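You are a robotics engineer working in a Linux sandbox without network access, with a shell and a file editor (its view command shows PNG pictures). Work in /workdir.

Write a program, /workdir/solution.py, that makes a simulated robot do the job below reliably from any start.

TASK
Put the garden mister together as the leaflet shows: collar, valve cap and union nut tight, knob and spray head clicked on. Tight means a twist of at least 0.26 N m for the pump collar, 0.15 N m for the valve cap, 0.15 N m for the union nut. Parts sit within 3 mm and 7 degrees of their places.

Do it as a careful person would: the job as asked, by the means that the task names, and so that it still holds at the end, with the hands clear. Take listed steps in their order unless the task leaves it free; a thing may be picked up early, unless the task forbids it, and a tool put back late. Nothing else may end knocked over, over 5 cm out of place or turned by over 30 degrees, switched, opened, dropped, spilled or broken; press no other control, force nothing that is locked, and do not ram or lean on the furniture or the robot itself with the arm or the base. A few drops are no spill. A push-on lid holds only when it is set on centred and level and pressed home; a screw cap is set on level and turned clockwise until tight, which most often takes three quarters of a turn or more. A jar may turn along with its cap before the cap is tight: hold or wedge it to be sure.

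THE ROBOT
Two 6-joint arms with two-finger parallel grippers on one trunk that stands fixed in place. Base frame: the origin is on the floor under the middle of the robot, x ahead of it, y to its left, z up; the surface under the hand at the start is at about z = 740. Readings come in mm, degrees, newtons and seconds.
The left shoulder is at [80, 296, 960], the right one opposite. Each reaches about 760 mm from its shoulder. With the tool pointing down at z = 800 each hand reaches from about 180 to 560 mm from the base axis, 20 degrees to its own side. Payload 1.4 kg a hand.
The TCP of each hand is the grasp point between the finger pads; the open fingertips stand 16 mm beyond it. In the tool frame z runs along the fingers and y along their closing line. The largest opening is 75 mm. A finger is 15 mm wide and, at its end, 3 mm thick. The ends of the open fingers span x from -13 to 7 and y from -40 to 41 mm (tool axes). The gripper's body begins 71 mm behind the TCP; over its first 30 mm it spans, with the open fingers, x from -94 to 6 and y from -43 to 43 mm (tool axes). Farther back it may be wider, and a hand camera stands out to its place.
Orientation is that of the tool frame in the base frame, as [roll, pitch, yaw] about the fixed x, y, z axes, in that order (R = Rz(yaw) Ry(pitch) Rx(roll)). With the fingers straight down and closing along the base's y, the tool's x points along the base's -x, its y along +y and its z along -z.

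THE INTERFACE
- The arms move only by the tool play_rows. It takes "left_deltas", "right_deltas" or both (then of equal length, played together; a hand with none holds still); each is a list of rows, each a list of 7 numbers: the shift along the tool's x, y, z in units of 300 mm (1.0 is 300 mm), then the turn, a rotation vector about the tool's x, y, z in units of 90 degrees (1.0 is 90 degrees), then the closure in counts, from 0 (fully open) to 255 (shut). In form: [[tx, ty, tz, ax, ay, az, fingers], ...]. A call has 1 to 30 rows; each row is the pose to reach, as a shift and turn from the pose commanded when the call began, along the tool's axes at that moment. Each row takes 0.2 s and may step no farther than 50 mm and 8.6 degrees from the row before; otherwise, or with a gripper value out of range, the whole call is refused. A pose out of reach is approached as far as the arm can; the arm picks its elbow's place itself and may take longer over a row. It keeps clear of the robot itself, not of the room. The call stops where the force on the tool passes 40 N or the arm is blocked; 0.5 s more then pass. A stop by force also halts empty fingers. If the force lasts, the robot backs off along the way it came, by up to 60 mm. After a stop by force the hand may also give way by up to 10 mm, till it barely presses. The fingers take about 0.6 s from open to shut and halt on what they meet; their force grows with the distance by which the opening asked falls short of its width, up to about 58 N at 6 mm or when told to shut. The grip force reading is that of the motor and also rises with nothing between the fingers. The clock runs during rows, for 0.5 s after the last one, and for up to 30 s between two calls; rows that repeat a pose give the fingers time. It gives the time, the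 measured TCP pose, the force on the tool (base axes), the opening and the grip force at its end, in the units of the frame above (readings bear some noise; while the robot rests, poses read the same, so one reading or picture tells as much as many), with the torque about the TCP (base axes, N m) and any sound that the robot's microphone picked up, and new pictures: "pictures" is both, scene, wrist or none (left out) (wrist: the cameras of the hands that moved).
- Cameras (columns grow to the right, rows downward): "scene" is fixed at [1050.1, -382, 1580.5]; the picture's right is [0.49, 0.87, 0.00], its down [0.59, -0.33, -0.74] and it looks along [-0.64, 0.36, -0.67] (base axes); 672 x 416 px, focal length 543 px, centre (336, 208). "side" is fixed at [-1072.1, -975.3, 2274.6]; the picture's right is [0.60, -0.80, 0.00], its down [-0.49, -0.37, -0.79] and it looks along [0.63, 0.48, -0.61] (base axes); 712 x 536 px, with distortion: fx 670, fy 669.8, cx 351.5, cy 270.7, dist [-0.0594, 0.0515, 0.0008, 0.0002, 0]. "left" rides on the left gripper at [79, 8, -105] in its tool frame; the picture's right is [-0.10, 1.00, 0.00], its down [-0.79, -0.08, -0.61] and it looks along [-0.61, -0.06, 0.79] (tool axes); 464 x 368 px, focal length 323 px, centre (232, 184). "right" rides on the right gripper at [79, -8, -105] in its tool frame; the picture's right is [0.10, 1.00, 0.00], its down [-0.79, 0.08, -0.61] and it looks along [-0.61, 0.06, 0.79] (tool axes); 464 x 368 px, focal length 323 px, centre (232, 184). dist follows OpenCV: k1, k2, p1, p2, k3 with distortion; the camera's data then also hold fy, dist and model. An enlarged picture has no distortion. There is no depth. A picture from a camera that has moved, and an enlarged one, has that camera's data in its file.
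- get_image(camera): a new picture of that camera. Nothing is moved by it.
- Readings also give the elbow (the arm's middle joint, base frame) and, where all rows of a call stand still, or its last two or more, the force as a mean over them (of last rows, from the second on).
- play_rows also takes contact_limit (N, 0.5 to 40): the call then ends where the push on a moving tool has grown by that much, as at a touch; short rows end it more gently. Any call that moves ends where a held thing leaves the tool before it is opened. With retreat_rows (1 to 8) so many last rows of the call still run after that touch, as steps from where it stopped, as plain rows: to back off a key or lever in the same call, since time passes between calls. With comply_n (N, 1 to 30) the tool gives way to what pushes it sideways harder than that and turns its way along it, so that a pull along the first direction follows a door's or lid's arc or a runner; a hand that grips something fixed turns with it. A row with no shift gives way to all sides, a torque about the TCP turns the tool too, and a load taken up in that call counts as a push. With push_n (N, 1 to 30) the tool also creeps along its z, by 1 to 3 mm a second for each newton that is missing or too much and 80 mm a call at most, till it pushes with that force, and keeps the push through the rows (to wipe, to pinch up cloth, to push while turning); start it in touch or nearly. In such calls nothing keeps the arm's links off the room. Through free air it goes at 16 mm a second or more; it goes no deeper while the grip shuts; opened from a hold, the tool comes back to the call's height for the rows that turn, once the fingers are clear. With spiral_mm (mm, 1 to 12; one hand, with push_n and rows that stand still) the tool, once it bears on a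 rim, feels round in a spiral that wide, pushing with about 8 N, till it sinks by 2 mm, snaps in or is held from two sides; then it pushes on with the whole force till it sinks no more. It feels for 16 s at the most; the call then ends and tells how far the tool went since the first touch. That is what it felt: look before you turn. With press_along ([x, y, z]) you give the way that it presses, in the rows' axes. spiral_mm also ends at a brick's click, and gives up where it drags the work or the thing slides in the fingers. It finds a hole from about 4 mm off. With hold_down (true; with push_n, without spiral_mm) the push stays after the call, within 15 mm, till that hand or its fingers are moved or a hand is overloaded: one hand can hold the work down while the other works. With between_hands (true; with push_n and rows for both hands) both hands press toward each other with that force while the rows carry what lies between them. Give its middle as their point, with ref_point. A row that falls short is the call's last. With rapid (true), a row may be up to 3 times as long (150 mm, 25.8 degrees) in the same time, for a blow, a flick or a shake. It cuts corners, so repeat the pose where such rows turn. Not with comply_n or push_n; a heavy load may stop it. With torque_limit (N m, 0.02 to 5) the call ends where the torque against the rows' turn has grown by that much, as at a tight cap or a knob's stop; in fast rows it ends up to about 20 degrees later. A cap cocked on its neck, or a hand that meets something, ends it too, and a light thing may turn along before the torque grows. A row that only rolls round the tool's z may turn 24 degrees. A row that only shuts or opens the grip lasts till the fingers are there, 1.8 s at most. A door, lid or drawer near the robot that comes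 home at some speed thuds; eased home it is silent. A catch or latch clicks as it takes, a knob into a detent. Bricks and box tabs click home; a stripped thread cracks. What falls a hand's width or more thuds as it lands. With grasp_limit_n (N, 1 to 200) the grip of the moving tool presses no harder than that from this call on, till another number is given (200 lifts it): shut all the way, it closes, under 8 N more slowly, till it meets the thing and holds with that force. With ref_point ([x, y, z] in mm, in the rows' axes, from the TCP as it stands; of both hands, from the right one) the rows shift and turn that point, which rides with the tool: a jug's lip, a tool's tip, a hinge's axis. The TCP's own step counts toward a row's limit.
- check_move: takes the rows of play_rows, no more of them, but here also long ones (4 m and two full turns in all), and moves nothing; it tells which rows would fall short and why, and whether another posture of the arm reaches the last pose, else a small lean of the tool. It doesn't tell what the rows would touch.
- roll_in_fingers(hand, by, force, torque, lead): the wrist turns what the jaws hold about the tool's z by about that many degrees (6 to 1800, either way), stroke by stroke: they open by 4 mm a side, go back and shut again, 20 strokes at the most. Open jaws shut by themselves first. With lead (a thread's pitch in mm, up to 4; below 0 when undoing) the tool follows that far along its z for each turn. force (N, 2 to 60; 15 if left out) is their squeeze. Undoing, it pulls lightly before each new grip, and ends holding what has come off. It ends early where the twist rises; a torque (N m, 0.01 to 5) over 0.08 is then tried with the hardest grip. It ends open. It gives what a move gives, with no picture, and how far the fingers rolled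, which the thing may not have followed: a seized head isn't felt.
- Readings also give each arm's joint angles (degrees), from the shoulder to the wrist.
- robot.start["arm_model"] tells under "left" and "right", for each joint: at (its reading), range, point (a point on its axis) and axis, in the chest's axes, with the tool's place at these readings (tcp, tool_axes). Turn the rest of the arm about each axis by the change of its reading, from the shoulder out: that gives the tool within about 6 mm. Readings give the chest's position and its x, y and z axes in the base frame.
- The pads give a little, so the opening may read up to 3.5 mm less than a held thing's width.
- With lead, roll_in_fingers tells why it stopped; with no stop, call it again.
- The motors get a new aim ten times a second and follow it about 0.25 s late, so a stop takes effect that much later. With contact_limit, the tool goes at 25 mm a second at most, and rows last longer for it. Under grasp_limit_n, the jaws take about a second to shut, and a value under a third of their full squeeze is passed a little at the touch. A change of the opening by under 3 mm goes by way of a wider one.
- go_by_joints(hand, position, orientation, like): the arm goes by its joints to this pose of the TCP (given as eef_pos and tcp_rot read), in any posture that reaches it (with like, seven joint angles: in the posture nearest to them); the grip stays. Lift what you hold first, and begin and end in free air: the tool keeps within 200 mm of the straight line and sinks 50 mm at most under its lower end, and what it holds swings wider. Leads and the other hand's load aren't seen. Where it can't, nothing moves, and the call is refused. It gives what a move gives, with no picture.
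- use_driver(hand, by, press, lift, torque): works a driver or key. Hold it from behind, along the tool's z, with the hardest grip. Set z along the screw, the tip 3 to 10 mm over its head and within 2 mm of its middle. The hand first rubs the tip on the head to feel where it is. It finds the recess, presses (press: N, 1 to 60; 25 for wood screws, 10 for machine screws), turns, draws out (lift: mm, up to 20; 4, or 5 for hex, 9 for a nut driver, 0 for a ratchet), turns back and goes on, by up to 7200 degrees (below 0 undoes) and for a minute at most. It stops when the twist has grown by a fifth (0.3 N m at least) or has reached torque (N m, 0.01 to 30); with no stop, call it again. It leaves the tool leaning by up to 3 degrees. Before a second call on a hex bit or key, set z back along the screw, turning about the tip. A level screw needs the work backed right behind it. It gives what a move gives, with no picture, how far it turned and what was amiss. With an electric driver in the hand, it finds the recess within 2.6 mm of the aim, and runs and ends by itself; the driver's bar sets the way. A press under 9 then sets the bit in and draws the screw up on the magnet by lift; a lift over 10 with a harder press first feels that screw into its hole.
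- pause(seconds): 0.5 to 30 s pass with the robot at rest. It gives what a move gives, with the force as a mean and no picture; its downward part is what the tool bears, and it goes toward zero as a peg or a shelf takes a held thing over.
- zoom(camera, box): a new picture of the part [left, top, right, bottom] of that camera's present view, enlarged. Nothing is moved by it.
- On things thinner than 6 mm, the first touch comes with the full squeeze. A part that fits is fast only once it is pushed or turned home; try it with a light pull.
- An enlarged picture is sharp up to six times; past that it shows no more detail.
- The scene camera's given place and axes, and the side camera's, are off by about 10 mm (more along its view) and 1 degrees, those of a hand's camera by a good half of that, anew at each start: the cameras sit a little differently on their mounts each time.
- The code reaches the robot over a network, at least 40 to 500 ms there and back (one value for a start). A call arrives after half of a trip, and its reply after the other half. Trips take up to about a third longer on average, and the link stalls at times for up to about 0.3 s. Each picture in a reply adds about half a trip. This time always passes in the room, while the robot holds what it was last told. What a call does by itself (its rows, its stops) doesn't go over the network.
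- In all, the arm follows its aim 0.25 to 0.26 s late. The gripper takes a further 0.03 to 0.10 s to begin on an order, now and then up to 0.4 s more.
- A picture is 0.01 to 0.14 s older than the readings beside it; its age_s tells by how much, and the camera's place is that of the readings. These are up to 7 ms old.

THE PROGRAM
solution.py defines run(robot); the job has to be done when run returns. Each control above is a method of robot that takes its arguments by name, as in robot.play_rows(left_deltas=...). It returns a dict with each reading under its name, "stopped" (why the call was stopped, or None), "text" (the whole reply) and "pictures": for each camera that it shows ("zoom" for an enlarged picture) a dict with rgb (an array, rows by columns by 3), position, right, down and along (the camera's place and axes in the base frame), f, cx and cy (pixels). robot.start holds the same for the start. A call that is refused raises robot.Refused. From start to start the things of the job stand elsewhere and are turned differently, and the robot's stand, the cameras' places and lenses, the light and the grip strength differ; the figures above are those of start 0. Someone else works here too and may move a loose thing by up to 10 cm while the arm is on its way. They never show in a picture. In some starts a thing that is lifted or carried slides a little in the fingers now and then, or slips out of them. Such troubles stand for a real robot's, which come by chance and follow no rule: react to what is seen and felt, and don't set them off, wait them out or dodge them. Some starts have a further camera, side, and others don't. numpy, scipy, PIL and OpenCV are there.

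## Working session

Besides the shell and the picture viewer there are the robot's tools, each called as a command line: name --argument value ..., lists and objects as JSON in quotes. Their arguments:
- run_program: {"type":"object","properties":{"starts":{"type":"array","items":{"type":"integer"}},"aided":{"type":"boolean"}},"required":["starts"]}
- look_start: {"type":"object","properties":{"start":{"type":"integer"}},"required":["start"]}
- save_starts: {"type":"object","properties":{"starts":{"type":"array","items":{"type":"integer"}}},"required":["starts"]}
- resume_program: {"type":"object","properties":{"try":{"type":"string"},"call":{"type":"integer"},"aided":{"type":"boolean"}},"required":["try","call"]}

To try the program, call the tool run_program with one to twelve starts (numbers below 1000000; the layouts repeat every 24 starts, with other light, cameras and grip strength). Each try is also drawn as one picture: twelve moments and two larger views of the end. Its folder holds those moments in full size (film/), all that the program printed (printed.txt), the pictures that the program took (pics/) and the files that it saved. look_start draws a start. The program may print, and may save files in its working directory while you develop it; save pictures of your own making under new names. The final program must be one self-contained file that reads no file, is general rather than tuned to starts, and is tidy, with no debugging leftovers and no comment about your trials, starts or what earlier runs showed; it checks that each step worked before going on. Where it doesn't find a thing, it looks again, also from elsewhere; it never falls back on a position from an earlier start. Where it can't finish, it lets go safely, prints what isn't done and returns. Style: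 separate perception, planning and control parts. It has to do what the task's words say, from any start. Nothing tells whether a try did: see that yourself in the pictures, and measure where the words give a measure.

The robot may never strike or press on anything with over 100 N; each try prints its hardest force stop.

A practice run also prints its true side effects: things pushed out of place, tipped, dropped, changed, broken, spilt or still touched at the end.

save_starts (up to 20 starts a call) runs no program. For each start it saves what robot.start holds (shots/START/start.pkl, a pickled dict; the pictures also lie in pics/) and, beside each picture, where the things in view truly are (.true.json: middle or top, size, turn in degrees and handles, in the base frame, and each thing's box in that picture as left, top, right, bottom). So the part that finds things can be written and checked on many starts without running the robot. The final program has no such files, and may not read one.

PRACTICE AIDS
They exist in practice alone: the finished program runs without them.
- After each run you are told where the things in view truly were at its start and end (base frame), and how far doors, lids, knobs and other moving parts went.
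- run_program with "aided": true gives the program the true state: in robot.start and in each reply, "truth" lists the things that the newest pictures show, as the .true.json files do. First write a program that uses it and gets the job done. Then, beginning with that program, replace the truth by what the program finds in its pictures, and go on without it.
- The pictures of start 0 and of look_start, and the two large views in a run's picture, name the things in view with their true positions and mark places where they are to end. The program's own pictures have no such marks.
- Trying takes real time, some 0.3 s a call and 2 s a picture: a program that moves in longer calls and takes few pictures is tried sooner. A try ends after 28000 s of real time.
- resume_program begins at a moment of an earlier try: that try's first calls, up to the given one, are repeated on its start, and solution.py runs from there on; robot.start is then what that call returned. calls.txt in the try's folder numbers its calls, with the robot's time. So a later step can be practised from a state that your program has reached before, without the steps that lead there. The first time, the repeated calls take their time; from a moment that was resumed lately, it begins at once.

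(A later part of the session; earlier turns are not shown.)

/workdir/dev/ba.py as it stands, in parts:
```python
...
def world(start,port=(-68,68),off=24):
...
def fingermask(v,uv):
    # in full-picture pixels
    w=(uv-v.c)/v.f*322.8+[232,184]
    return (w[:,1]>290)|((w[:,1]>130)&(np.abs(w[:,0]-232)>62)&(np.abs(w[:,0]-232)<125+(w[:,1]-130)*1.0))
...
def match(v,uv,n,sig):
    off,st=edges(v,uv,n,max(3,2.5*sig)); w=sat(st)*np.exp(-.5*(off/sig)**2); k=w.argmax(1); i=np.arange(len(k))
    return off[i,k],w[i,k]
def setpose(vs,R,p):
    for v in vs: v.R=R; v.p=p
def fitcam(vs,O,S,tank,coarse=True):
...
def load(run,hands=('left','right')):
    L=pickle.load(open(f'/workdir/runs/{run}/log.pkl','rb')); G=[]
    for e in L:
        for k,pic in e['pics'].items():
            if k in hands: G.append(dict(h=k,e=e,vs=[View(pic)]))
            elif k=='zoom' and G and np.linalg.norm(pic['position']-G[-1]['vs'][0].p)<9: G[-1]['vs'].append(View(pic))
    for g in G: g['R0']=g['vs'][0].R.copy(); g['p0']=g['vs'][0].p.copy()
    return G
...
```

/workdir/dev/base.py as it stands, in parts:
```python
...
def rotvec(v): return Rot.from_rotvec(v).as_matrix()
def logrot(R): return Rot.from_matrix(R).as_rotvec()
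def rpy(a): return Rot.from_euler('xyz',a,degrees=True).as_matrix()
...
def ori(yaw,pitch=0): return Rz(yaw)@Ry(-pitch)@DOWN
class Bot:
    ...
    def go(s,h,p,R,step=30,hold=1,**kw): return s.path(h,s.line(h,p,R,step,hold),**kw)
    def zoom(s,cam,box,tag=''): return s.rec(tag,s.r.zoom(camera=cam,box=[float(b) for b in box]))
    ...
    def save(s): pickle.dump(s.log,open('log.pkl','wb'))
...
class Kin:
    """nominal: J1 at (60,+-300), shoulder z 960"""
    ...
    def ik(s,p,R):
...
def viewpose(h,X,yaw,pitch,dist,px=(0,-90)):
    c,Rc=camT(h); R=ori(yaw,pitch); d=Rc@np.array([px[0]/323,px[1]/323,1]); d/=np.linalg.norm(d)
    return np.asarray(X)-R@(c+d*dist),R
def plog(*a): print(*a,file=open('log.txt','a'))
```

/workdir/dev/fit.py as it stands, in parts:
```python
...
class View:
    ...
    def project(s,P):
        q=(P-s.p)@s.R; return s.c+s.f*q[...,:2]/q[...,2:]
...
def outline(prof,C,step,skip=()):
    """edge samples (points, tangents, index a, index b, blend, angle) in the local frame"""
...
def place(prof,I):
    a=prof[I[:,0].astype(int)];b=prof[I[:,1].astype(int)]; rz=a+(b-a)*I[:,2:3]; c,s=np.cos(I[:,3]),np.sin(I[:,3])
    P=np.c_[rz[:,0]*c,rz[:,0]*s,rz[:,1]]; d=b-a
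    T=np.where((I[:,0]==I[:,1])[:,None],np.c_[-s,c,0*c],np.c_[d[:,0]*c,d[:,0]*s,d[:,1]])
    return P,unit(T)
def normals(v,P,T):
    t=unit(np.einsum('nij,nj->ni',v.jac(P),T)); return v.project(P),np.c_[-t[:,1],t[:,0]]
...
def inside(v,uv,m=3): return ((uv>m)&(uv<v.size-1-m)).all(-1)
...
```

View /workdir/tmp/m.png

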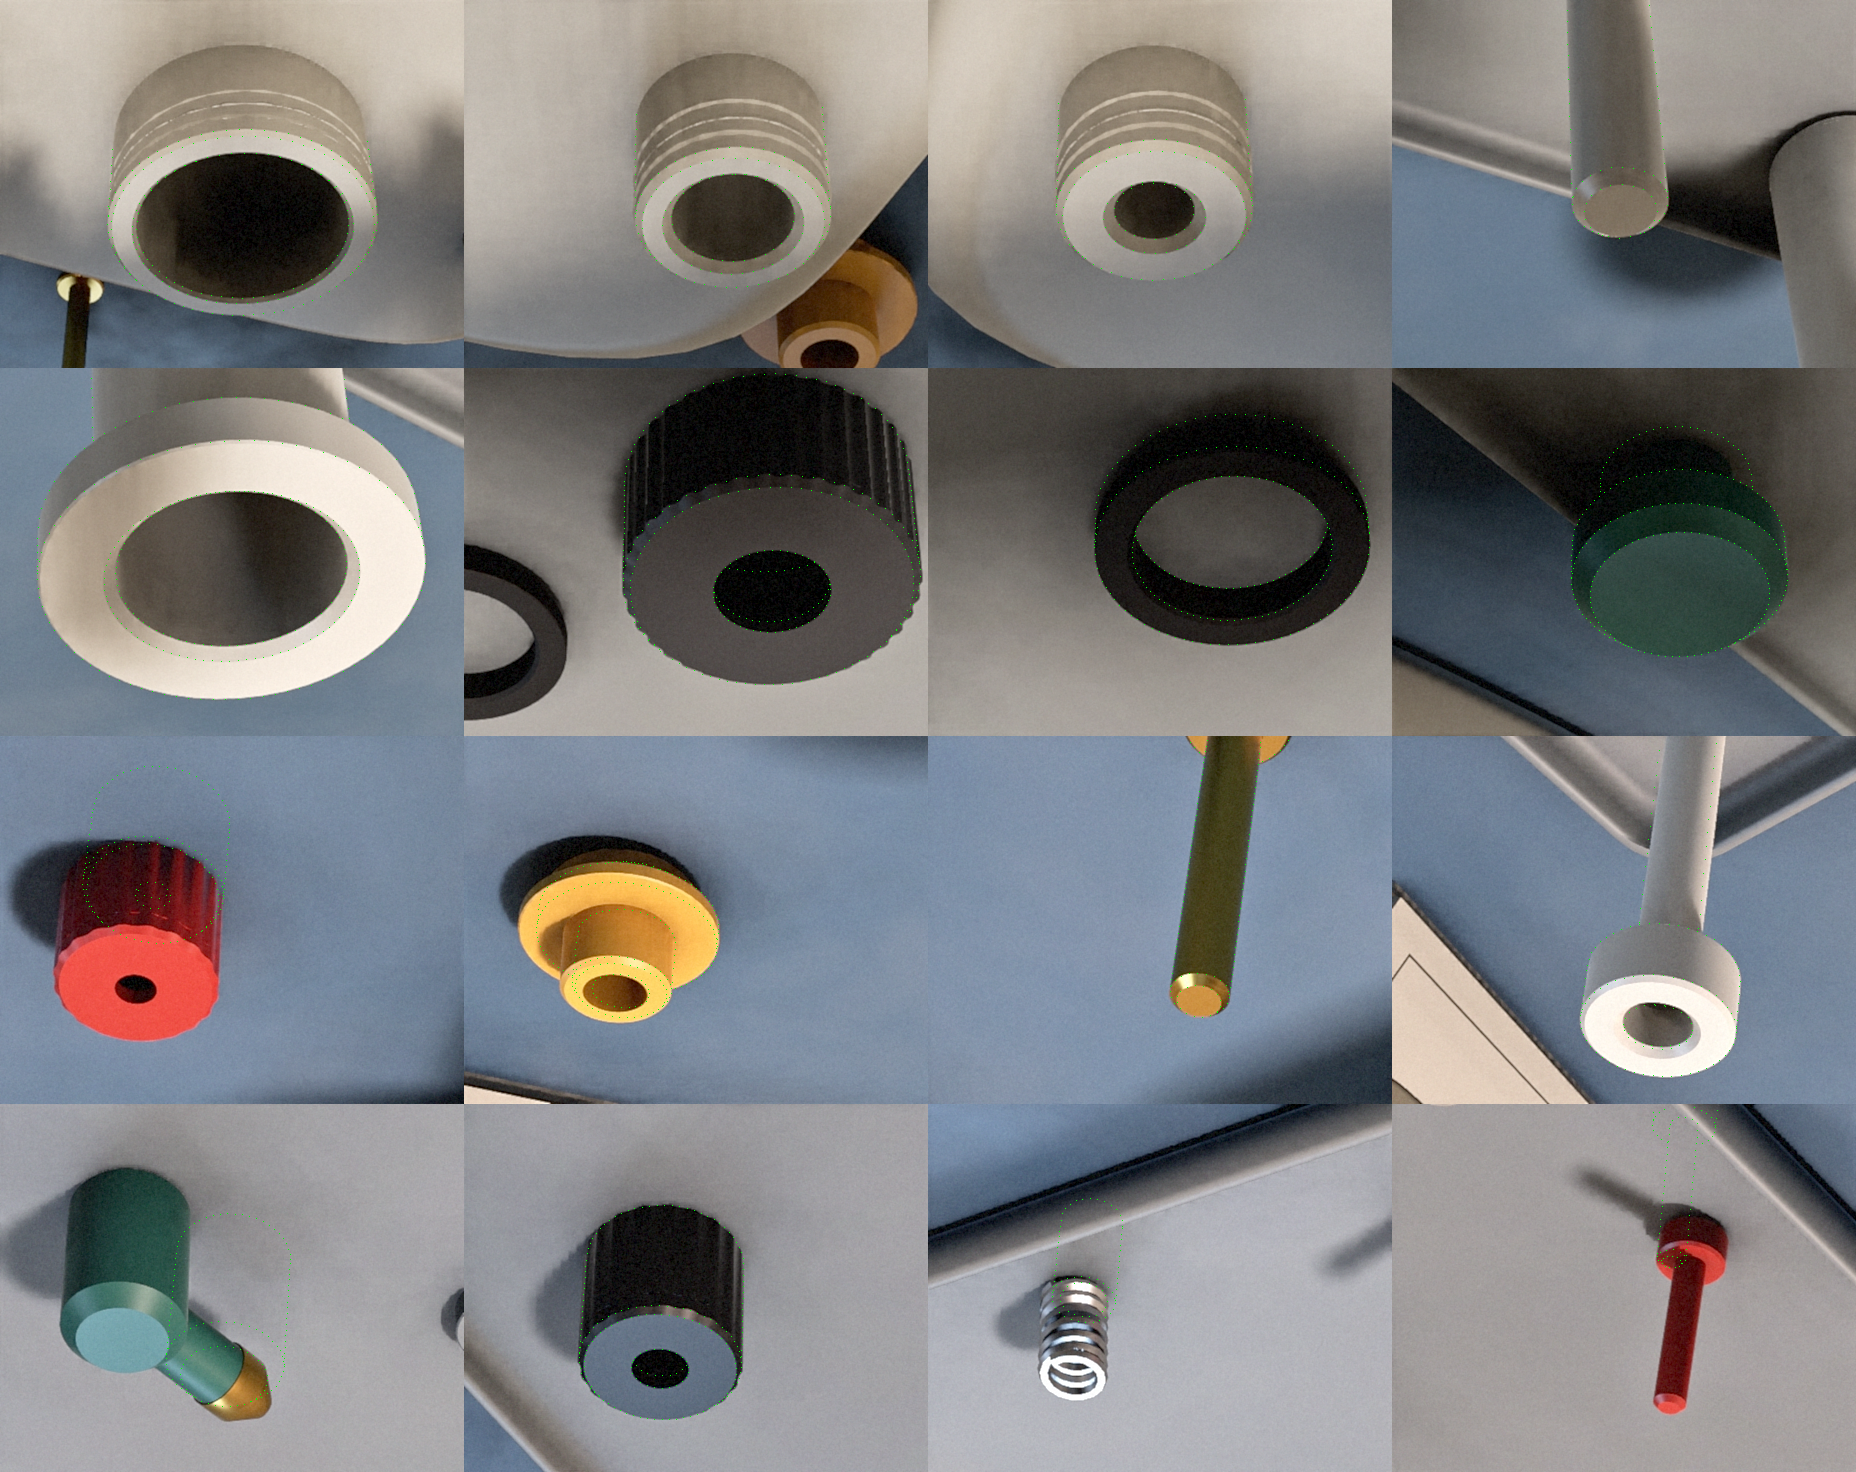

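```bash
cd /workdir/dev; cat > shapes0.py <<'E'
import numpy as np
S={
'valve pin':[(0,0),(5.2,0),(6.35,1.2),(6.35,7.2),(5.8,7.8),(2.9,7.8),(2.9,37),(1.9,38),(0,38)],
'valve spring':[(4.1,0),(5.85,0),(5.85,20),(4.1,20),(4.1,0)],
'valve cap':[(11,0),(14.1,0),(14.1,19.8),(13.2,21),(3.5,21),(3.5,18),(11,18),(11,0)],
'union nut':[(11,0),(14.2,0),(14.2,23.8),(13.3,25),(5,25),(5,22),(11,22),(11,0)],
'pump collar':[(25,0),(29.1,0),(29.1,28.2),(27.7,30),(11.5,30),(11.5,27),(25,27),(25,0)],
'neck seal':[(18.2,0),(25,0),(25,8.6),(18.2,8.6),(18.2,0)],
'pump barrel':[(0,0),(16,0),(17.8,1.8),(17.8,92.5),(25,92.5),(25,99.4),(24.4,100),(16.6,100),(15.1,98.5),(15.1,5),(0,5)],
'pump plunger':[(0,0),(13.5,0),(14.7,1.2),(14.7,4.5),(14.7,8.5),(14.7,12.3),(14,13),(6,13),(6,133.5),(4.5,135),(0,135)],
'guide bush':[(6.4,0),(13,0),(14.6,1.5),(14.6,8),(19.5,8),(19.5,10.9),(10.7,10.9),(10.7,23),(9.8,24),(6.4,24),(6.4,0)],
'pump knob':[(6.5,0),(11,0),(11,17.5),(20,17.5),(20,26.2),(16.6,30),(0,30)],
'dip tube':[(0,0),(2.5,0),(3.75,1.2),(3.75,109),(9.4,109),(9.4,116.4),(8.8,117),(5.4,117),(4.2,115.8),(4.2,110),(0,110)],
'riser pipe':[(0,0),(2.7,0),(3.7,1),(3.7,6),(9.4,6),(9.4,9),(4.5,9),(4.5,72.7),(3.3,74),(0,74)],
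'spray head':[(5,0),(11,0),(11,27),(8,30),(0,30)],
'neck':[(24.5,120),(24.5,140.8),(23.3,142),(19.9,142),(18.4,140.5),(18.4,110)],
'valve':[(10.5,120),(10.5,137.2),(9.7,138),(7.95,138),(6.75,136.8),(6.75,125)],
'outlet':[(10.5,120),(10.5,137.2),(9.7,138),(5.45,138),(4.25,136.8),(4.25,125)],
}
S={k:np.array(v,float) for k,v in S.items()}
E
cat > ba2.py <<'E'
from shapefit import *
from shapes0 import S
PORTS=('neck','valve','outlet')
def tankhide2(C,P,tank):
    c,a=tank; R=np.c_[a,[-a[1],a[0],0],[0,0,1]]; c0=(C-c)@R; p=(P-c)@R; d=c0-p
    with np.errstate(all='ignore'):
        t0=(np.array([-140,-60,0])-p)/d; t1=(np.array([104,60,120])-p)/d
    return np.minimum(t0,t1).max(1).clip(0)<np.maximum(t0,t1).min(1).clip(None,1)
def smp(v,O,S,tank,px=4):
    out=[]
    for n,o in O.items():
        z=(o-v.p)@v.R[:,2]
        if z<60 or z>650 or not inside(v,v.project(o+[0,0,S[n][:,1].max()*.8]),-300*(v.f/323)): continue
        I=outline(S[n],v.p-o,px*z/v.f,skip=(len(S[n])-1,) if n in PORTS else ()); P,T=place(S[n],I); ok=np.ones(len(P),bool)
        if n=='dip tube': ok=P[:,2]>45
        if n in PORTS: ok=(P[:,2]>S[n][0,1]+.1)|(P[:,:2]@(v.p-o)[:2]>0)
        P=P+o; uv,nn=normals(v,P,T); ok&=inside(v,uv)&~fingermask(v,uv)
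        if n not in PORTS: ok&=~tankhide2(v.p,P,tank)
        if ok.sum()>5: out.append((n,I[ok],P[ok],uv[ok],nn[ok]))
    return out
if __name__=='__main__':
    O,tank=world(0,(-66,66)); O0={n:o.copy() for n,o in O.items()}
    G=load('007_start0')[:47]+load('005_start0')
    corr={'left':np.radians([-1.3,2.7,0]),'right':np.radians([1.0,-3.9,-.9])}
    for g in G:
        h=g['h']; Rt=rpy(g['e']['state'][h+'_tcp_rot']); p0=g['vs'][0].p
        g['vs']=[v for v in g['vs'] if np.linalg.norm(v.p-p0)<.25]
        setpose(g['vs'],rotvec(Rt@corr[h])@g['R0'],g['p0']+Rt@(np.array([0,0,-6]) if h=='left' else np.array([0,8,0])))
        g['Ri'],g['pi']=g['vs'][0].R,g['vs'][0].p
        fitcam(g['vs'],O,S,tank)
    names=list(O); col={}; N=6*len(G); X={}
    for n in names:
        ru,ri=np.unique(S[n][:,0],return_inverse=True); zu,zi=np.unique(S[n][:,1],return_inverse=True)
        pr=np.full(len(ru)+len(zu),.7); pr[len(ru)]=1e-3
        if n not in PORTS: pr[len(ru)-1]=.2; pr[-1]=.25
        else: pr[len(ru):]=2; pr[-1]=.25 if n=='neck' else 2
        if ru[0]==0: pr[0]=1e-3
        X[n]=dict(x0=np.r_[ru,zu],x=np.r_[ru,zu],ri=ri,zi=zi+len(ru),pr=pr); col[n]=N; N+=2+len(pr)
    for it,sig in enumerate([3,2.5,2,2,1.5,1.5,1.2,1.2,1,1,.8,.8,.7,.7]):
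        H=np.zeros((N,N)); b=np.zeros(N)
        for n in names:
            c=col[n]; x=X[n]; sp=2 if n in PORTS else .3; pr=np.r_[sp,sp,x['pr']*(1 if it>1 else .01)]; ix=np.arange(c,c+len(pr)); H[ix,ix]+=1/pr**2; b[ix]+=np.r_[(O0[n]-O[n])[:2],x['x0']-x['x']]/pr**2
        for k,g in enumerate(G):
            ix=np.arange(6*k,6*k+6); pr=np.array([10]*3+[.03]*3); v=g['vs'][0]; H[ix,ix]+=1/pr**2; b[ix]+=np.r_[g['pi']-v.p,logrot(g['Ri']@v.R.T)]/pr**2; E=0;M=0
            for v in g['vs']:
                s_=sig*(v.f/323)**.55
                for n,I,P,uv,nn in smp(v,O,S,tank):
                    off,w=match(v,uv,nn,s_); Jp=np.einsum('ni,nij->nj',nn,v.jac(P)); x=X[n]; Js=np.zeros((len(P),len(x['x']))); ar=np.arange(len(P)); jr=Jp[:,0]*np.cos(I[:,3])+Jp[:,1]*np.sin(I[:,3])
                    for idx,ww in((I[:,0].astype(int),1-I[:,2]),(I[:,1].astype(int),I[:,2])):
                        np.add.at(Js,(ar,x['ri'][idx]),jr*ww); np.add.at(Js,(ar,x['zi'][idx]),Jp[:,2]*ww)
                    if v.f<900: Js*=0
                    J=np.c_[-Jp,-np.cross(P-v.p,Jp),Jp[:,:2],Js]; jx=np.r_[ix,col[n]+np.arange(2+Js.shape[1])]; E+=w.sum();M+=len(w); w=w/(s_*1.5)**2
                    H[np.ix_(jx,jx)]+=J.T@(J*w[:,None]); b[jx]+=J.T@(w*off)
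            g['score']=E/max(M,1)
        d=np.linalg.solve(H,b)
        for k,g in enumerate(G): v=g['vs'][0]; setpose(g['vs'],rotvec(d[6*k+3:6*k+6])@v.R,v.p+d[6*k:6*k+3])
        for n in names:
            c=col[n]; x=X[n]; O[n]=O[n]+[*d[c:c+2],0]; x['x']=x['x']+d[c+2:c+2+len(x['x'])]; S[n]=np.c_[x['x'][x['ri']],x['x'][x['zi']]]
    C=np.linalg.inv(H); sd=np.sqrt(np.diag(C))
    for n in names:
        x=X[n]; s=sd[col[n]+2:]; print(n,(O[n]-O0[n])[:2].round(1),' '.join(f'({a:.2f}{"?" if sa>.3 else ""},{b:.2f}{"?" if sb>.3 else ""})' for (a,b),sa,sb in zip(S[n],s[x['ri']],s[x['zi']])))
    print([np.linalg.norm(O[a]-O[b]).round(2) for a,b in(('neck','valve'),('neck','outlet'),('valve','outlet'))])
    print(np.round([g['score'] for g in G],2))
    pickle.dump(dict(O=O,S=S,G=[dict(h=g['h'],state=g['e']['state'],cmd=g['e']['cmd'],R0=g['R0'],p0=g['p0'],R=g['vs'][0].R,p=g['vs'][0].p,C=C[6*k:6*k+6,6*k:6*k+6],score=g['score']) for k,g in enumerate(G)]),open('/workdir/tmp/ba.pkl','wb'))
E
time python3 ba2.py
cat > kfit.py <<'E'
from base import *
import sys
B=pickle.load(open('/workdir/tmp/ba.pkl','rb')); st=pickle.load(open('/workdir/shots/0/start.pkl','rb'))
def axes(h,q):
    m=st['arm_model'][h]; R=np.eye(3); t=np.zeros(3); out=[]
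    for i in (0,1,3,4,5,6):
        a=R@np.array(m['axis'][i]); p=R@np.array(m['point'][i])+t; out.append((a,p+[0,0,960]))
        E=rotvec(a*np.radians(q[i]-m['at'][i])); R=E@R; t=E@(t-p)+p
    return out,R@m['tcp']+t+[0,0,960]
for h in('left','right'):
  for terms in (['mount'],['mount','joint'],['mount','joint','base'],['mount','joint','sag'],['mount','joint','sag','base'],['mount','joint','sag','scale'],['mount','joint','sag','harm']):
    rows=[];ys=[];Ws=[]
    for g in B['G']:
        if g['h']!=h or g['score']<.5: continue
        q=g['state'][h+'_joint angles']; ax,tcp=axes(h,q); Rt=rpy(g['state'][h+'_tcp_rot']); p=g['p0']; cols=[];pr=[]
        tw=[np.r_[np.cross(a,p-o),a] for a,o in ax]; qq=np.radians(np.delete(q,2))
        if 'mount' in terms: cols+=[np.r_[Rt[:,i],0,0,0] for i in range(3)]+[np.r_[0,0,0,Rt[:,i]] for i in range(3)]; pr+=[10]*3+[.1]*3
        if 'joint' in terms: cols+=tw; pr+=[.05]*6
        if 'sag' in terms:
            ms=[((ax[1][1]+ax[2][1])/2,1.3,1),((ax[2][1]+ax[3][1])/2,1,2),(ax[3][1],.4,3),(ax[5][1]*.5+tcp*.5,1,5)]
            for i in(1,2,3,4): cols.append(tw[i]*sum(np.cross(c-ax[i][1],[0,0,-9.81e-3*m])@ax[i][0] for c,m,k in ms if k>=i)); pr.append(.03)
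        if 'scale' in terms: cols+=[t*a for t,a in zip(tw,qq)]; pr+=[.02]*6
        if 'harm' in terms: cols+=[t*np.sin(a) for t,a in zip(tw,qq)]+[t*np.cos(a) for t,a in zip(tw,qq)]; pr+=[.02]*12
        if 'base' in terms: cols+=[np.r_[e,0,0,0] for e in np.eye(3)]+[np.r_[np.cross(e,p-ax[0][1]),e] for e in np.eye(3)[:2]]; pr+=[20]*3+[.05]*2
        rows.append(np.array(cols).T); ys.append(np.r_[g['p']-p,logrot(g['R']@g['R0'].T)]); Ws.append(np.linalg.inv(np.linalg.cholesky(g['C']+np.diag([.3**2]*3+[.001**2]*3))))
    w=np.ones(len(rows))
    for it in range(10):
        A=np.vstack([k*W@r for k,W,r in zip(w,Ws,rows)]+[np.diag(1/np.array(pr))]); y=np.concatenate([k*W@r for k,W,r in zip(w,Ws,ys)]+[np.zeros(len(pr))])
        x=np.linalg.lstsq(A,y,rcond=None)[0]; chi=np.array([np.linalg.norm(W@(y_-r@x)) for W,r,y_ in zip(Ws,rows,ys)]); w=1/np.sqrt(1+(chi/np.median(chi)/1.5)**4)
    res=np.array([y_-r@x for r,y_ in zip(rows,ys)])
    print(h,terms,len(rows),'chi',np.median(chi).round(1),np.median(abs(res[:,:3]),0).round(1),np.degrees(np.median(abs(res[:,3:]),0)).round(2))
    if len(terms)in(2,3): print('    ',x[:3].round(1),np.degrees(x[3:6]).round(2),np.degrees(x[6:12]).round(2),(x[12:]*(57.3 if 'sag' in terms else 1)).round(2))
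E
python3 kfit.py
```

```text
neck seal [-0.1  0.3] (18.57,-0.00) (25.55,-0.00) (25.55,8.08) (18.57,8.08) (18.57,-0.00)
pump barrel [-0.4 -0.1] (0.00,0.00) (15.43,0.00) (17.93,2.04) (17.93,92.42) (25.30,92.42) (25.30,99.85) (25.17,100.02) (16.63,100.02) (15.21,98.43) (15.21,5.00?) (0.00,5.00?)
pump plunger [ 0.4 -0. ] (0.00,0.00) (13.50?,0.00) (14.91,0.20) (14.91,4.54) (14.91,8.08) (14.91,12.29) (14.00,13.45) (6.03,13.45) (6.03,133.56) (4.51,135.09) (0.00,135.09)
guide bush [0.1 0.2] (6.25,0.00) (12.74?,0.00) (15.17,1.11) (15.17,7.91) (20.09,7.91) (20.09,10.46) (10.88,10.46) (10.88,22.53) (10.16,23.77) (6.25,23.77) (6.25,0.00)
valve pin [-0.1  0.1] (0.00,-0.00) (5.24?,-0.00) (6.42,1.37?) (6.42,6.74) (6.21,7.24) (2.87,7.24) (2.87,36.92) (1.99,38.01) (0.00,38.01)
valve spring [-0.1 -0. ] (4.37,0.00) (5.93,0.00) (5.93,19.73) (4.37,19.73) (4.37,0.00)
dip tube [ 0.1 -0.2] (0.00,0.00) (2.50?,0.00) (4.13,1.20?) (4.13,108.62) (9.53,108.62) (9.53,116.77) (9.62,116.96) (4.91,116.96) (4.23,116.46) (4.23,110.54) (0.00,110.54)
riser pipe [ 0.1 -0.1] (0.00,0.00) (2.22?,0.00) (3.78?,1.16?) (3.78?,6.41) (9.46,6.41) (9.46,9.28) (4.38,9.28) (4.38,72.75) (3.29,74.18) (0.00,74.18)
pump collar [0.  0.8] (25.51,0.00) (29.83,0.00) (29.83,28.05) (28.21,29.78) (11.72,29.78) (11.72,29.73) (25.51,29.73) (25.51,0.00)
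pump knob [-0.1 -0.2] (6.50?,0.00) (11.13,0.00) (11.13,17.80) (20.08,17.80) (20.08,26.33) (16.61,30.02) (0.00,30.02)
valve cap [-0.2 -0.3] (11.02?,0.00) (14.52,0.00) (14.52,20.03) (13.58,21.25) (3.62,21.25) (3.62,18.17) (11.02?,18.17) (11.02?,0.00)
union nut [ 0.1 -0. ] (10.85,-0.00) (14.39,-0.00) (14.39,23.88) (13.45,25.00) (5.04,25.00) (5.04,22.74) (10.85,22.74) (10.85,-0.00)
spray head [-0.  -0.3] (5.00?,-0.00) (10.78,-0.00) (10.78,27.70) (7.21,30.00) (0.00,30.00)
neck [ 0.5 -0. ] (24.81,119.49) (24.81,139.73) (23.48,141.44) (19.73,141.44) (18.62,139.50) (18.62,110.00?)
outlet [-0.5  0.2] (10.87,120.03) (10.87,136.31) (10.08,137.35) (5.67,137.35) (4.44,136.15) (4.44,125.00?)
valve [1.7 0.1] (10.63,119.49) (10.63,136.02) (10.07,137.11) (7.79,137.11) (6.78,136.07) (6.78,125.00?)
[np.float64(67.16), np.float64(66.93), np.float64(134.09)]
[0.41 0.47 0.46 0.45 0.54 0.3  0.59 0.65 0.54 0.72 0.73 0.73 0.65 0.73
 0.75 0.62 0.68 0.69 0.66 0.62 0.66 0.68 0.64 0.64 0.33 0.67 0.68 0.44
 0.47 0.31 0.5  0.65 0.74 0.78 0.76 0.8  0.74 0.74 0.7  0.32 0.3  0.36
 0.72 0.72 0.78 0.67 0.63 0.45 0.39 0.48 0.42 0.66 0.7  0.69 0.73 0.64
 0.62 0.65 0.66 0.66 0.63 0.64 0.68 0.75 0.75 0.69 0.7  0.51 0.5  0.75
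 0.57 0.59 0.45 0.7  0.48]
left ['mount'] 29 chi 20.0 [1.9 2.  1.5] [0.9  0.41 0.15]
left ['mount', 'joint'] 29 chi 9.8 [1.5 1.9 2.6] [0.22 0.39 0.14]
     [-0.6  7.9 -6.5] [-0.1   0.75  3.21] [ 0.33  0.95 -0.88  2.01  0.99  3.61] []
left ['mount', 'joint', 'base'] 29 chi 4.5 [1.2 1.3 1. ] [0.14 0.28 0.12]
     [  2.8   0.3 -11.8] [-0.02  0.54 -1.01] [ 0.1   0.55 -0.27  2.36  1.22 -0.84] [ 8.92 -2.05 -6.03  0.   -0.01]
left ['mount', 'joint', 'sag'] 29 chi 7.3 [1.4 1.9 1.5] [0.22 0.38 0.13]
     [-1.3  4.8 -8. ] [-0.12  0.73  1.74] [ 0.37  0.95 -8.97  1.83  1.    2.18] [-0.02  1.76 -1.59 -0.25]
left ['mount', 'joint', 'sag', 'base'] 29 chi 4.3 [1.2 1.2 0.7] [0.11 0.21 0.12]
left ['mount', 'joint', 'sag', 'scale'] 29 chi 7.3 [1.1 1.4 1.4] [0.2  0.4  0.18]
left ['mount', 'joint', 'sag', 'harm'] 29 chi 6.2 [1.1 1.4 1.7] [0.19 0.28 0.15]
right ['mount'] 27 chi 18.4 [2.3 2.8 2.7] [1.42 0.37 0.22]
right ['mount', 'joint'] 27 chi 12.6 [2.  2.4 3.3] [0.3  0.29 0.08]
     [7.6 5.6 3.2] [ 0.69 -1.06 -0.32] [ 0.93 -0.48 -0.4  -2.09  1.13 -0.04] []
right ['mount', 'joint', 'base'] 27 chi 4.2 [0.9 1.3 1.1] [0.19 0.15 0.11]
     [-3.9  0.7  2.6] [ 0.53 -0.14 -1.71] [ 0.54  0.75 -0.22 -3.61  1.24  0.87] [-1.534e+01 -7.700e-01 -1.630e+00  1.000e-02 -1.000e-02]
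right ['mount', 'joint', 'sag'] 27 chi 9.0 [1.2 2.3 2.1] [0.35 0.27 0.12]
     [5.2 3.1 2.7] [ 0.67 -0.7  -1.71] [ 0.96 -2.15  8.11 -3.39  1.21  1.3 ] [ 0.1  -1.44  1.4  -0.43]
right ['mount', 'joint', 'sag', 'base'] 27 chi 3.6 [0.8 1.2 0.9] [0.14 0.24 0.11]
right ['mount', 'joint', 'sag', 'scale'] 27 chi 7.3 [1.3 2.2 2.1] [0.41 0.32 0.24]
right ['mount', 'joint', 'sag', 'harm'] 27 chi 6.7 [1.4 2.2 1.8] [0.41 0.3  0.22]
real	0m38.065s
user	0m36.633s
sys	0m1.370s
```

```bash
cd /workdir
cat > dev/e4.py <<'E'
def run(robot):
    b=Bot(robot)
    b.go('right',[400,-230,900],ori(0),grip=100)
    p,R=viewpose('left',[410,-230,950],-85,38,340,(0,-85)); plog(p,Kin('left').ik(p,R))
    b.go('left',p,R,hold=3,pictures='wrist',tag='side')
    b.zoom('left',[160,20,310,140],tag='side')
    b.zoom('left',[110,0,360,200],tag='side')
    b.go('right',[400,-230,900],ori(-80),hold=3,tag='front'); b.zoom('left',[110,0,360,200],tag='front'); b.zoom('left',[160,20,310,140],tag='front')
    b.go('right',[400,-230,900],ori(95),hold=3,tag='back'); b.zoom('left',[110,0,360,200],tag='back')
    b.go('left',[400,300,960],ori(0),hold=3)
    b.go('right',[330,-290,850],ori(0),hold=3)
    for h in('left','right'):
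      for g in (0,85,170,255):
        b.go(h,*b.cmd[h],grip=g,hold=4,pictures='wrist',tag=f'g{g}'); b.zoom(h,[120,110,344,288],tag=f'g{g}')
    b.save()
E
cat dev/base.py dev/e4.py > solution.py
```

```text
(no output)
```

run_program --starts '[0]'

```text
start 0: the program ran to its end; ended at 58 s after 28 calls; force stops 0; side effects: none; picture: runs/008_start0/film.png
truly, at the start (base frame, mm): garden mister tank middle [437.0, 165.0, 811.0], turned 14.0 degrees; neck seal middle [398.0, 380.0, 748.0], turned -152.0 degrees; pump barrel middle [611.0, 451.0, 794.0], turned -40.0 degrees; pump plunger middle [537.0, 342.0, 811.0], turned -30.0 degrees; guide bush middle [649.0, 89.0, 752.0], turned -76.0 degrees; valve pin middle [339.0, -218.0, 763.0], turned -21.0 degrees; valve spring middle [337.0, -287.0, 754.0], turned -162.0 degrees; dip tube middle [575.0, -157.0, 802.0], turned -88.0 degrees; riser pipe middle [519.0, -6.0, 777.0], turned -99.0 degrees; pump collar middle [368.0, 455.0, 759.0], turned -85.0 degrees; pump knob middle [404.0, 289.0, 759.0], turned -97.0 degrees; valve cap middle [364.0, 27.0, 751.0], turned -81.0 degrees; union nut middle [506.0, -314.0, 757.0], turned 148.0 degrees; spray head middle [460.0, -218.0, 759.0], turned 119.0 degrees; parts tray middle [477.0, 408.0, 746.0], turned -85.0 degrees; parts tray middle [478.0, -231.0, 757.0], turned -88.0 degrees
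truly, at the end (base frame, mm): garden mister tank middle [437.0, 165.0, 811.0], turned 14.0 degrees; neck seal middle [398.0, 380.0, 748.0], turned -152.0 degrees; pump barrel middle [611.0, 451.0, 794.0], turned -40.0 degrees; pump plunger middle [537.0, 342.0, 811.0], turned -30.0 degrees; guide bush middle [649.0, 89.0, 752.0], turned -76.0 degrees; valve pin middle [339.0, -218.0, 763.0], turned -21.0 degrees; valve spring middle [337.0, -287.0, 754.0], turned -162.0 degrees; dip tube middle [575.0, -157.0, 802.0], turned -88.0 degrees; riser pipe middle [519.0, -6.0, 777.0], turned -99.0 degrees; pump collar middle [368.0, 455.0, 759.0], turned -85.0 degrees; pump knob middle [404.0, 289.0, 759.0], turned -97.0 degrees; valve cap middle [364.0, 27.0, 751.0], turned -81.0 degrees; union nut middle [506.0, -314.0, 757.0], turned 148.0 degrees; spray head middle [460.0, -218.0, 759.0], turned 119.0 degrees; parts tray middle [478.0, -231.0, 757.0], turned -88.0 degrees; parts tray middle [477.0, 408.0, 746.0], turned -85.0 degrees
```

```bash
cd /workdir; rm -f tmp/m.png; D=$(ls -d runs/*|tail -1); echo $D; cat $D/log.txt; python3 - <<E
import pickle,numpy as np,cv2
L=pickle.load(open('$D/log.pkl','rb'))
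ims=[e['pics']['zoom']['rgb'] for e in L if 'zoom' in e['pics']]
ims=[(255*(i/255.)**.55).astype(np.uint8) for i in ims]
ims=[i[::-1,::-1] for i in ims[:5]]+[ims[5],ims[9],ims[11]]
cv2.imwrite('tmp/m.png',np.vstack([np.hstack(ims[k:k+4]) for k in (0,4)])[...,::-1])
E
```

```text
runs/008_start0
[ 400.39018934  -60.27055761 1081.19604637] None
```

View /workdir/tmp/m.png

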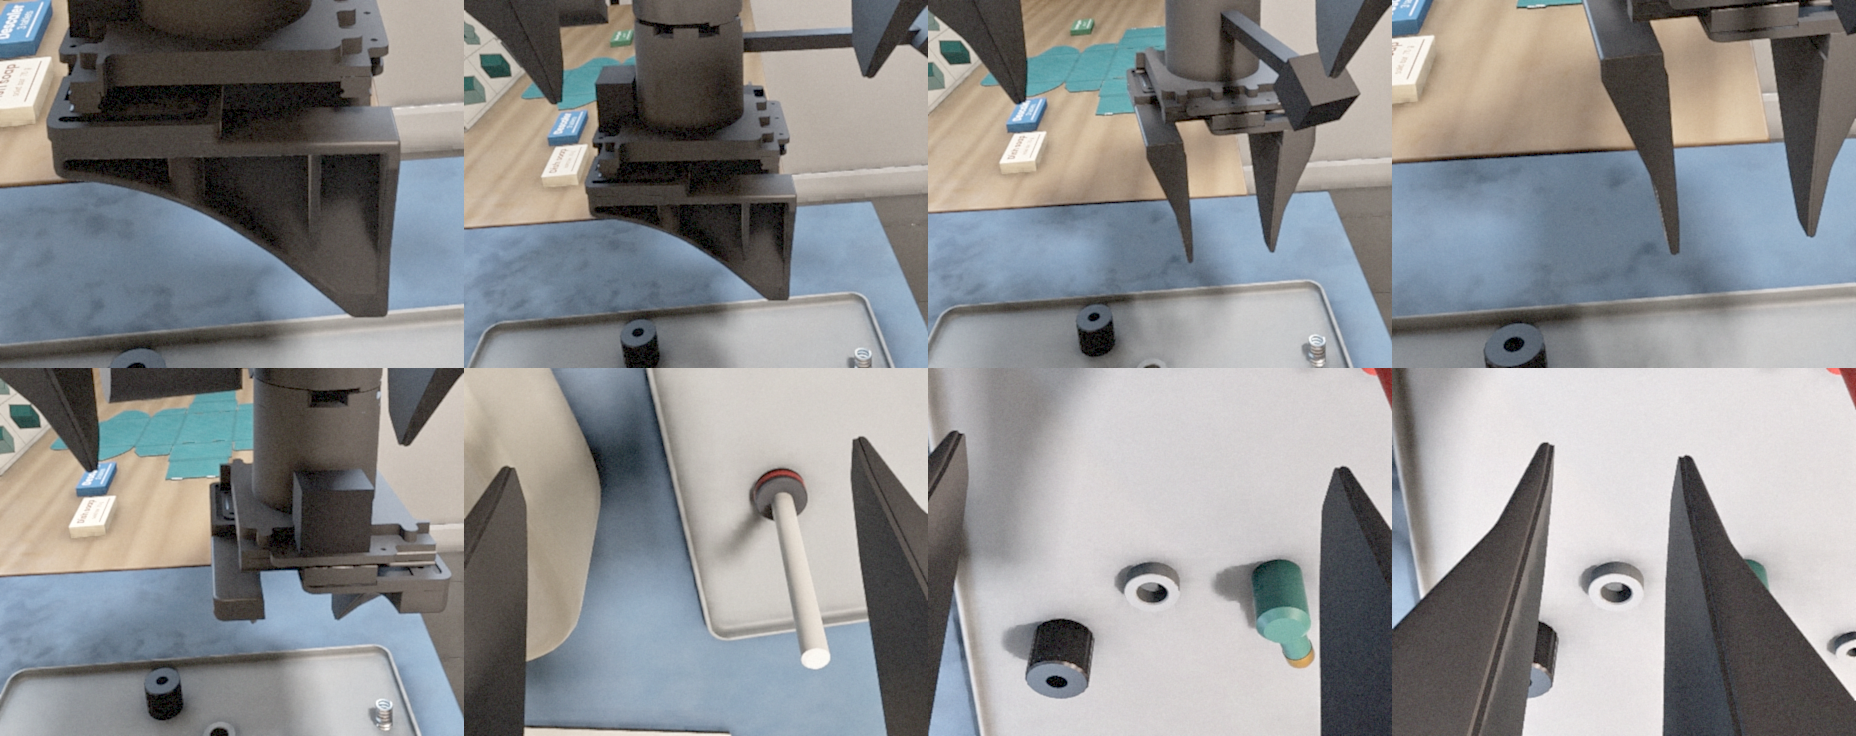

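```bash
cd /workdir
cd dev; cat > fing.py <<'E'
from fit import *
L=pickle.load(open('/workdir/runs/008_start0/log.pkl','rb'))
for h,sl in (('right',slice(4,8)),):
    Z=[e for e in L if e['tag'].startswith('g') and 'zoom' in e['pics']][sl]
    e=Z[0]; Rt=rpy(e['state'][h+'_tcp_rot']); v=View(e['pics']['zoom']); print('mount',Rt.T@(v.p-e['state'][h+'_eef_pos']),'\n',(Rt.T@v.R).T.round(4))
    Rm=Rt.T@v.R; pm=Rt.T@(v.p-e['state'][h+'_eef_pos'])
    curves=[]
    for e in Z[:3]:
        v=View(e['pics']['zoom'],Rm,pm); w=e['state'][h+'_width']; g=v.rgb.astype(np.float32).mean(2)
        # planes through camera containing tool y; param by angle a in xz, scan along y
        A=np.radians(np.arange(24,53,.25)); Y=np.arange(-.42,.42,.0005)
        D=np.stack(np.broadcast_arrays(-np.sin(A)[:,None],Y[None],np.cos(A)[:,None]),-1); uv=v.project(pm+D).astype(np.float32)
        im=cv2.remap(g,uv[...,0],uv[...,1],cv2.INTER_LINEAR,borderValue=float('nan')); out=np.full((len(A),4),np.nan)
        for i,row in enumerate(im):
            d=row<75; t=np.flatnonzero(np.diff(d.astype(int))); runs=[(a,b) for a,b in zip(t[:-1],t[1:]) if d[a+1]]
            for s,k in((-1,0),(1,2)):
                c=(s*(w/2+2)-pm[1])/135; r=[x for x in runs if Y[x[0]]-.04<c<Y[x[1]]+.04]
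                if r:
                    a,b=max(r,key=lambda x:x[1]-x[0]); ys=[]
                    for j in (a,b):
                        gr=np.abs(np.diff(row[max(0,j-8):j+10])); ys.append(Y[max(0,j-8)]+.0005*((gr**2*(np.arange(len(gr))+.5)).sum()/(gr**2).sum()))
                    out[i,k:k+2]=ys
        curves.append((w,out)); print(w)
    for i in range(0,len(A),4):
        s=''
        for name,(l,r) in (('in',(1,2)),('out',(0,3))):
            M=[];y=[]
            for w,o in curves:
                for sg,k in((-1,l),(1,r)):
                    if np.isfinite(o[i,k]): M.append([o[i,k],1,-sg]); y.append(sg*w/2)
            if len(M)>=4:
                x,res,_,_=np.linalg.lstsq(np.array(M),np.array(y),rcond=None); s+=f' | {name} n{len(M)} x={pm[0]-x[0]*np.sin(A[i]):.1f} z={pm[2]+x[0]*np.cos(A[i]):.1f} t={x[2]:.2f} camy={x[1]:.1f} r={np.abs(np.array(M)@x-y).max():.2f}'
        if s: print(round(np.degrees(A[i]),1),s)
E
python3 fing.py
```

```text
mount [  79.511977     -8.02314078 -105.06138551] 
 [[ 9.790e-02  9.952e-01 -4.000e-04]
 [-7.871e-01  7.710e-02 -6.120e-01]
 [-6.091e-01  6.020e-02  7.908e-01]]
75.2
50.0
24.8
32.0  | in n6 x=6.6 z=11.6 t=0.35 camy=-5.7 r=0.07 | out n6 x=8.2 z=9.1 t=3.37 camy=-5.5 r=0.09
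33.0  | in n6 x=3.7 z=11.6 t=0.34 camy=-5.7 r=0.12 | out n6 x=8.3 z=4.6 t=4.10 camy=-5.4 r=0.11
34.0  | in n6 x=0.3 z=12.4 t=0.55 camy=-5.6 r=0.19 | out n5 x=7.8 z=1.3 t=4.96 camy=-5.5 r=0.04
35.0  | in n6 x=-3.7 z=13.7 t=0.96 camy=-5.6 r=0.48 | out n5 x=7.7 z=-2.5 t=5.66 camy=-5.5 r=0.07
36.0  | in n6 x=-6.7 z=13.6 t=1.32 camy=-5.5 r=0.67 | out n5 x=7.7 z=-6.3 t=6.31 camy=-5.5 r=0.07
37.0  | in n6 x=-8.9 z=12.3 t=1.51 camy=-5.4 r=0.90 | out n4 x=8.0 z=-10.2 t=6.84 camy=-5.4 r=0.05
38.0  | in n6 x=-11.7 z=11.7 t=1.89 camy=-5.4 r=1.12 | out n4 x=16.1 z=-23.8 t=5.14 camy=-4.2 r=0.75
39.0  | in n6 x=-15.5 z=12.2 t=2.43 camy=-5.5 r=1.40 | out n4 x=10.9 z=-20.4 t=7.33 camy=-4.9 r=0.30
40.0  | in n5 x=-26.9 z=21.7 t=4.50 camy=-5.6 r=1.13
41.0  | in n5 x=-45.4 z=38.6 t=6.75 camy=-4.2 r=1.18
42.0  | in n5 x=-54.7 z=43.9 t=6.84 camy=-2.8 r=3.97
43.0  | in n5 x=-56.6 z=40.9 t=7.01 camy=-2.6 r=3.95
44.0  | in n4 x=-38.0 z=16.6 t=5.45 camy=-4.3 r=1.93
45.0  | in n4 x=-20.9 z=-4.6 t=0.78 camy=-5.5 r=0.13
46.0  | in n4 x=-26.2 z=-2.9 t=1.41 camy=-5.6 r=0.46
47.0  | in n4 x=-12.0 z=-19.8 t=-1.69 camy=-5.9 r=0.82
48.0  | in n4 x=-7.4 z=-26.8 t=-2.94 camy=-6.2 r=1.26
49.0  | in n4 x=-9.1 z=-28.1 t=-2.76 camy=-6.1 r=1.26
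50.0  | in n4 x=-9.8 z=-30.1 t=-2.83 camy=-6.1 r=1.33
51.0  | in n4 x=-28.9 z=-17.2 t=1.15 camy=-5.3 r=0.04
```

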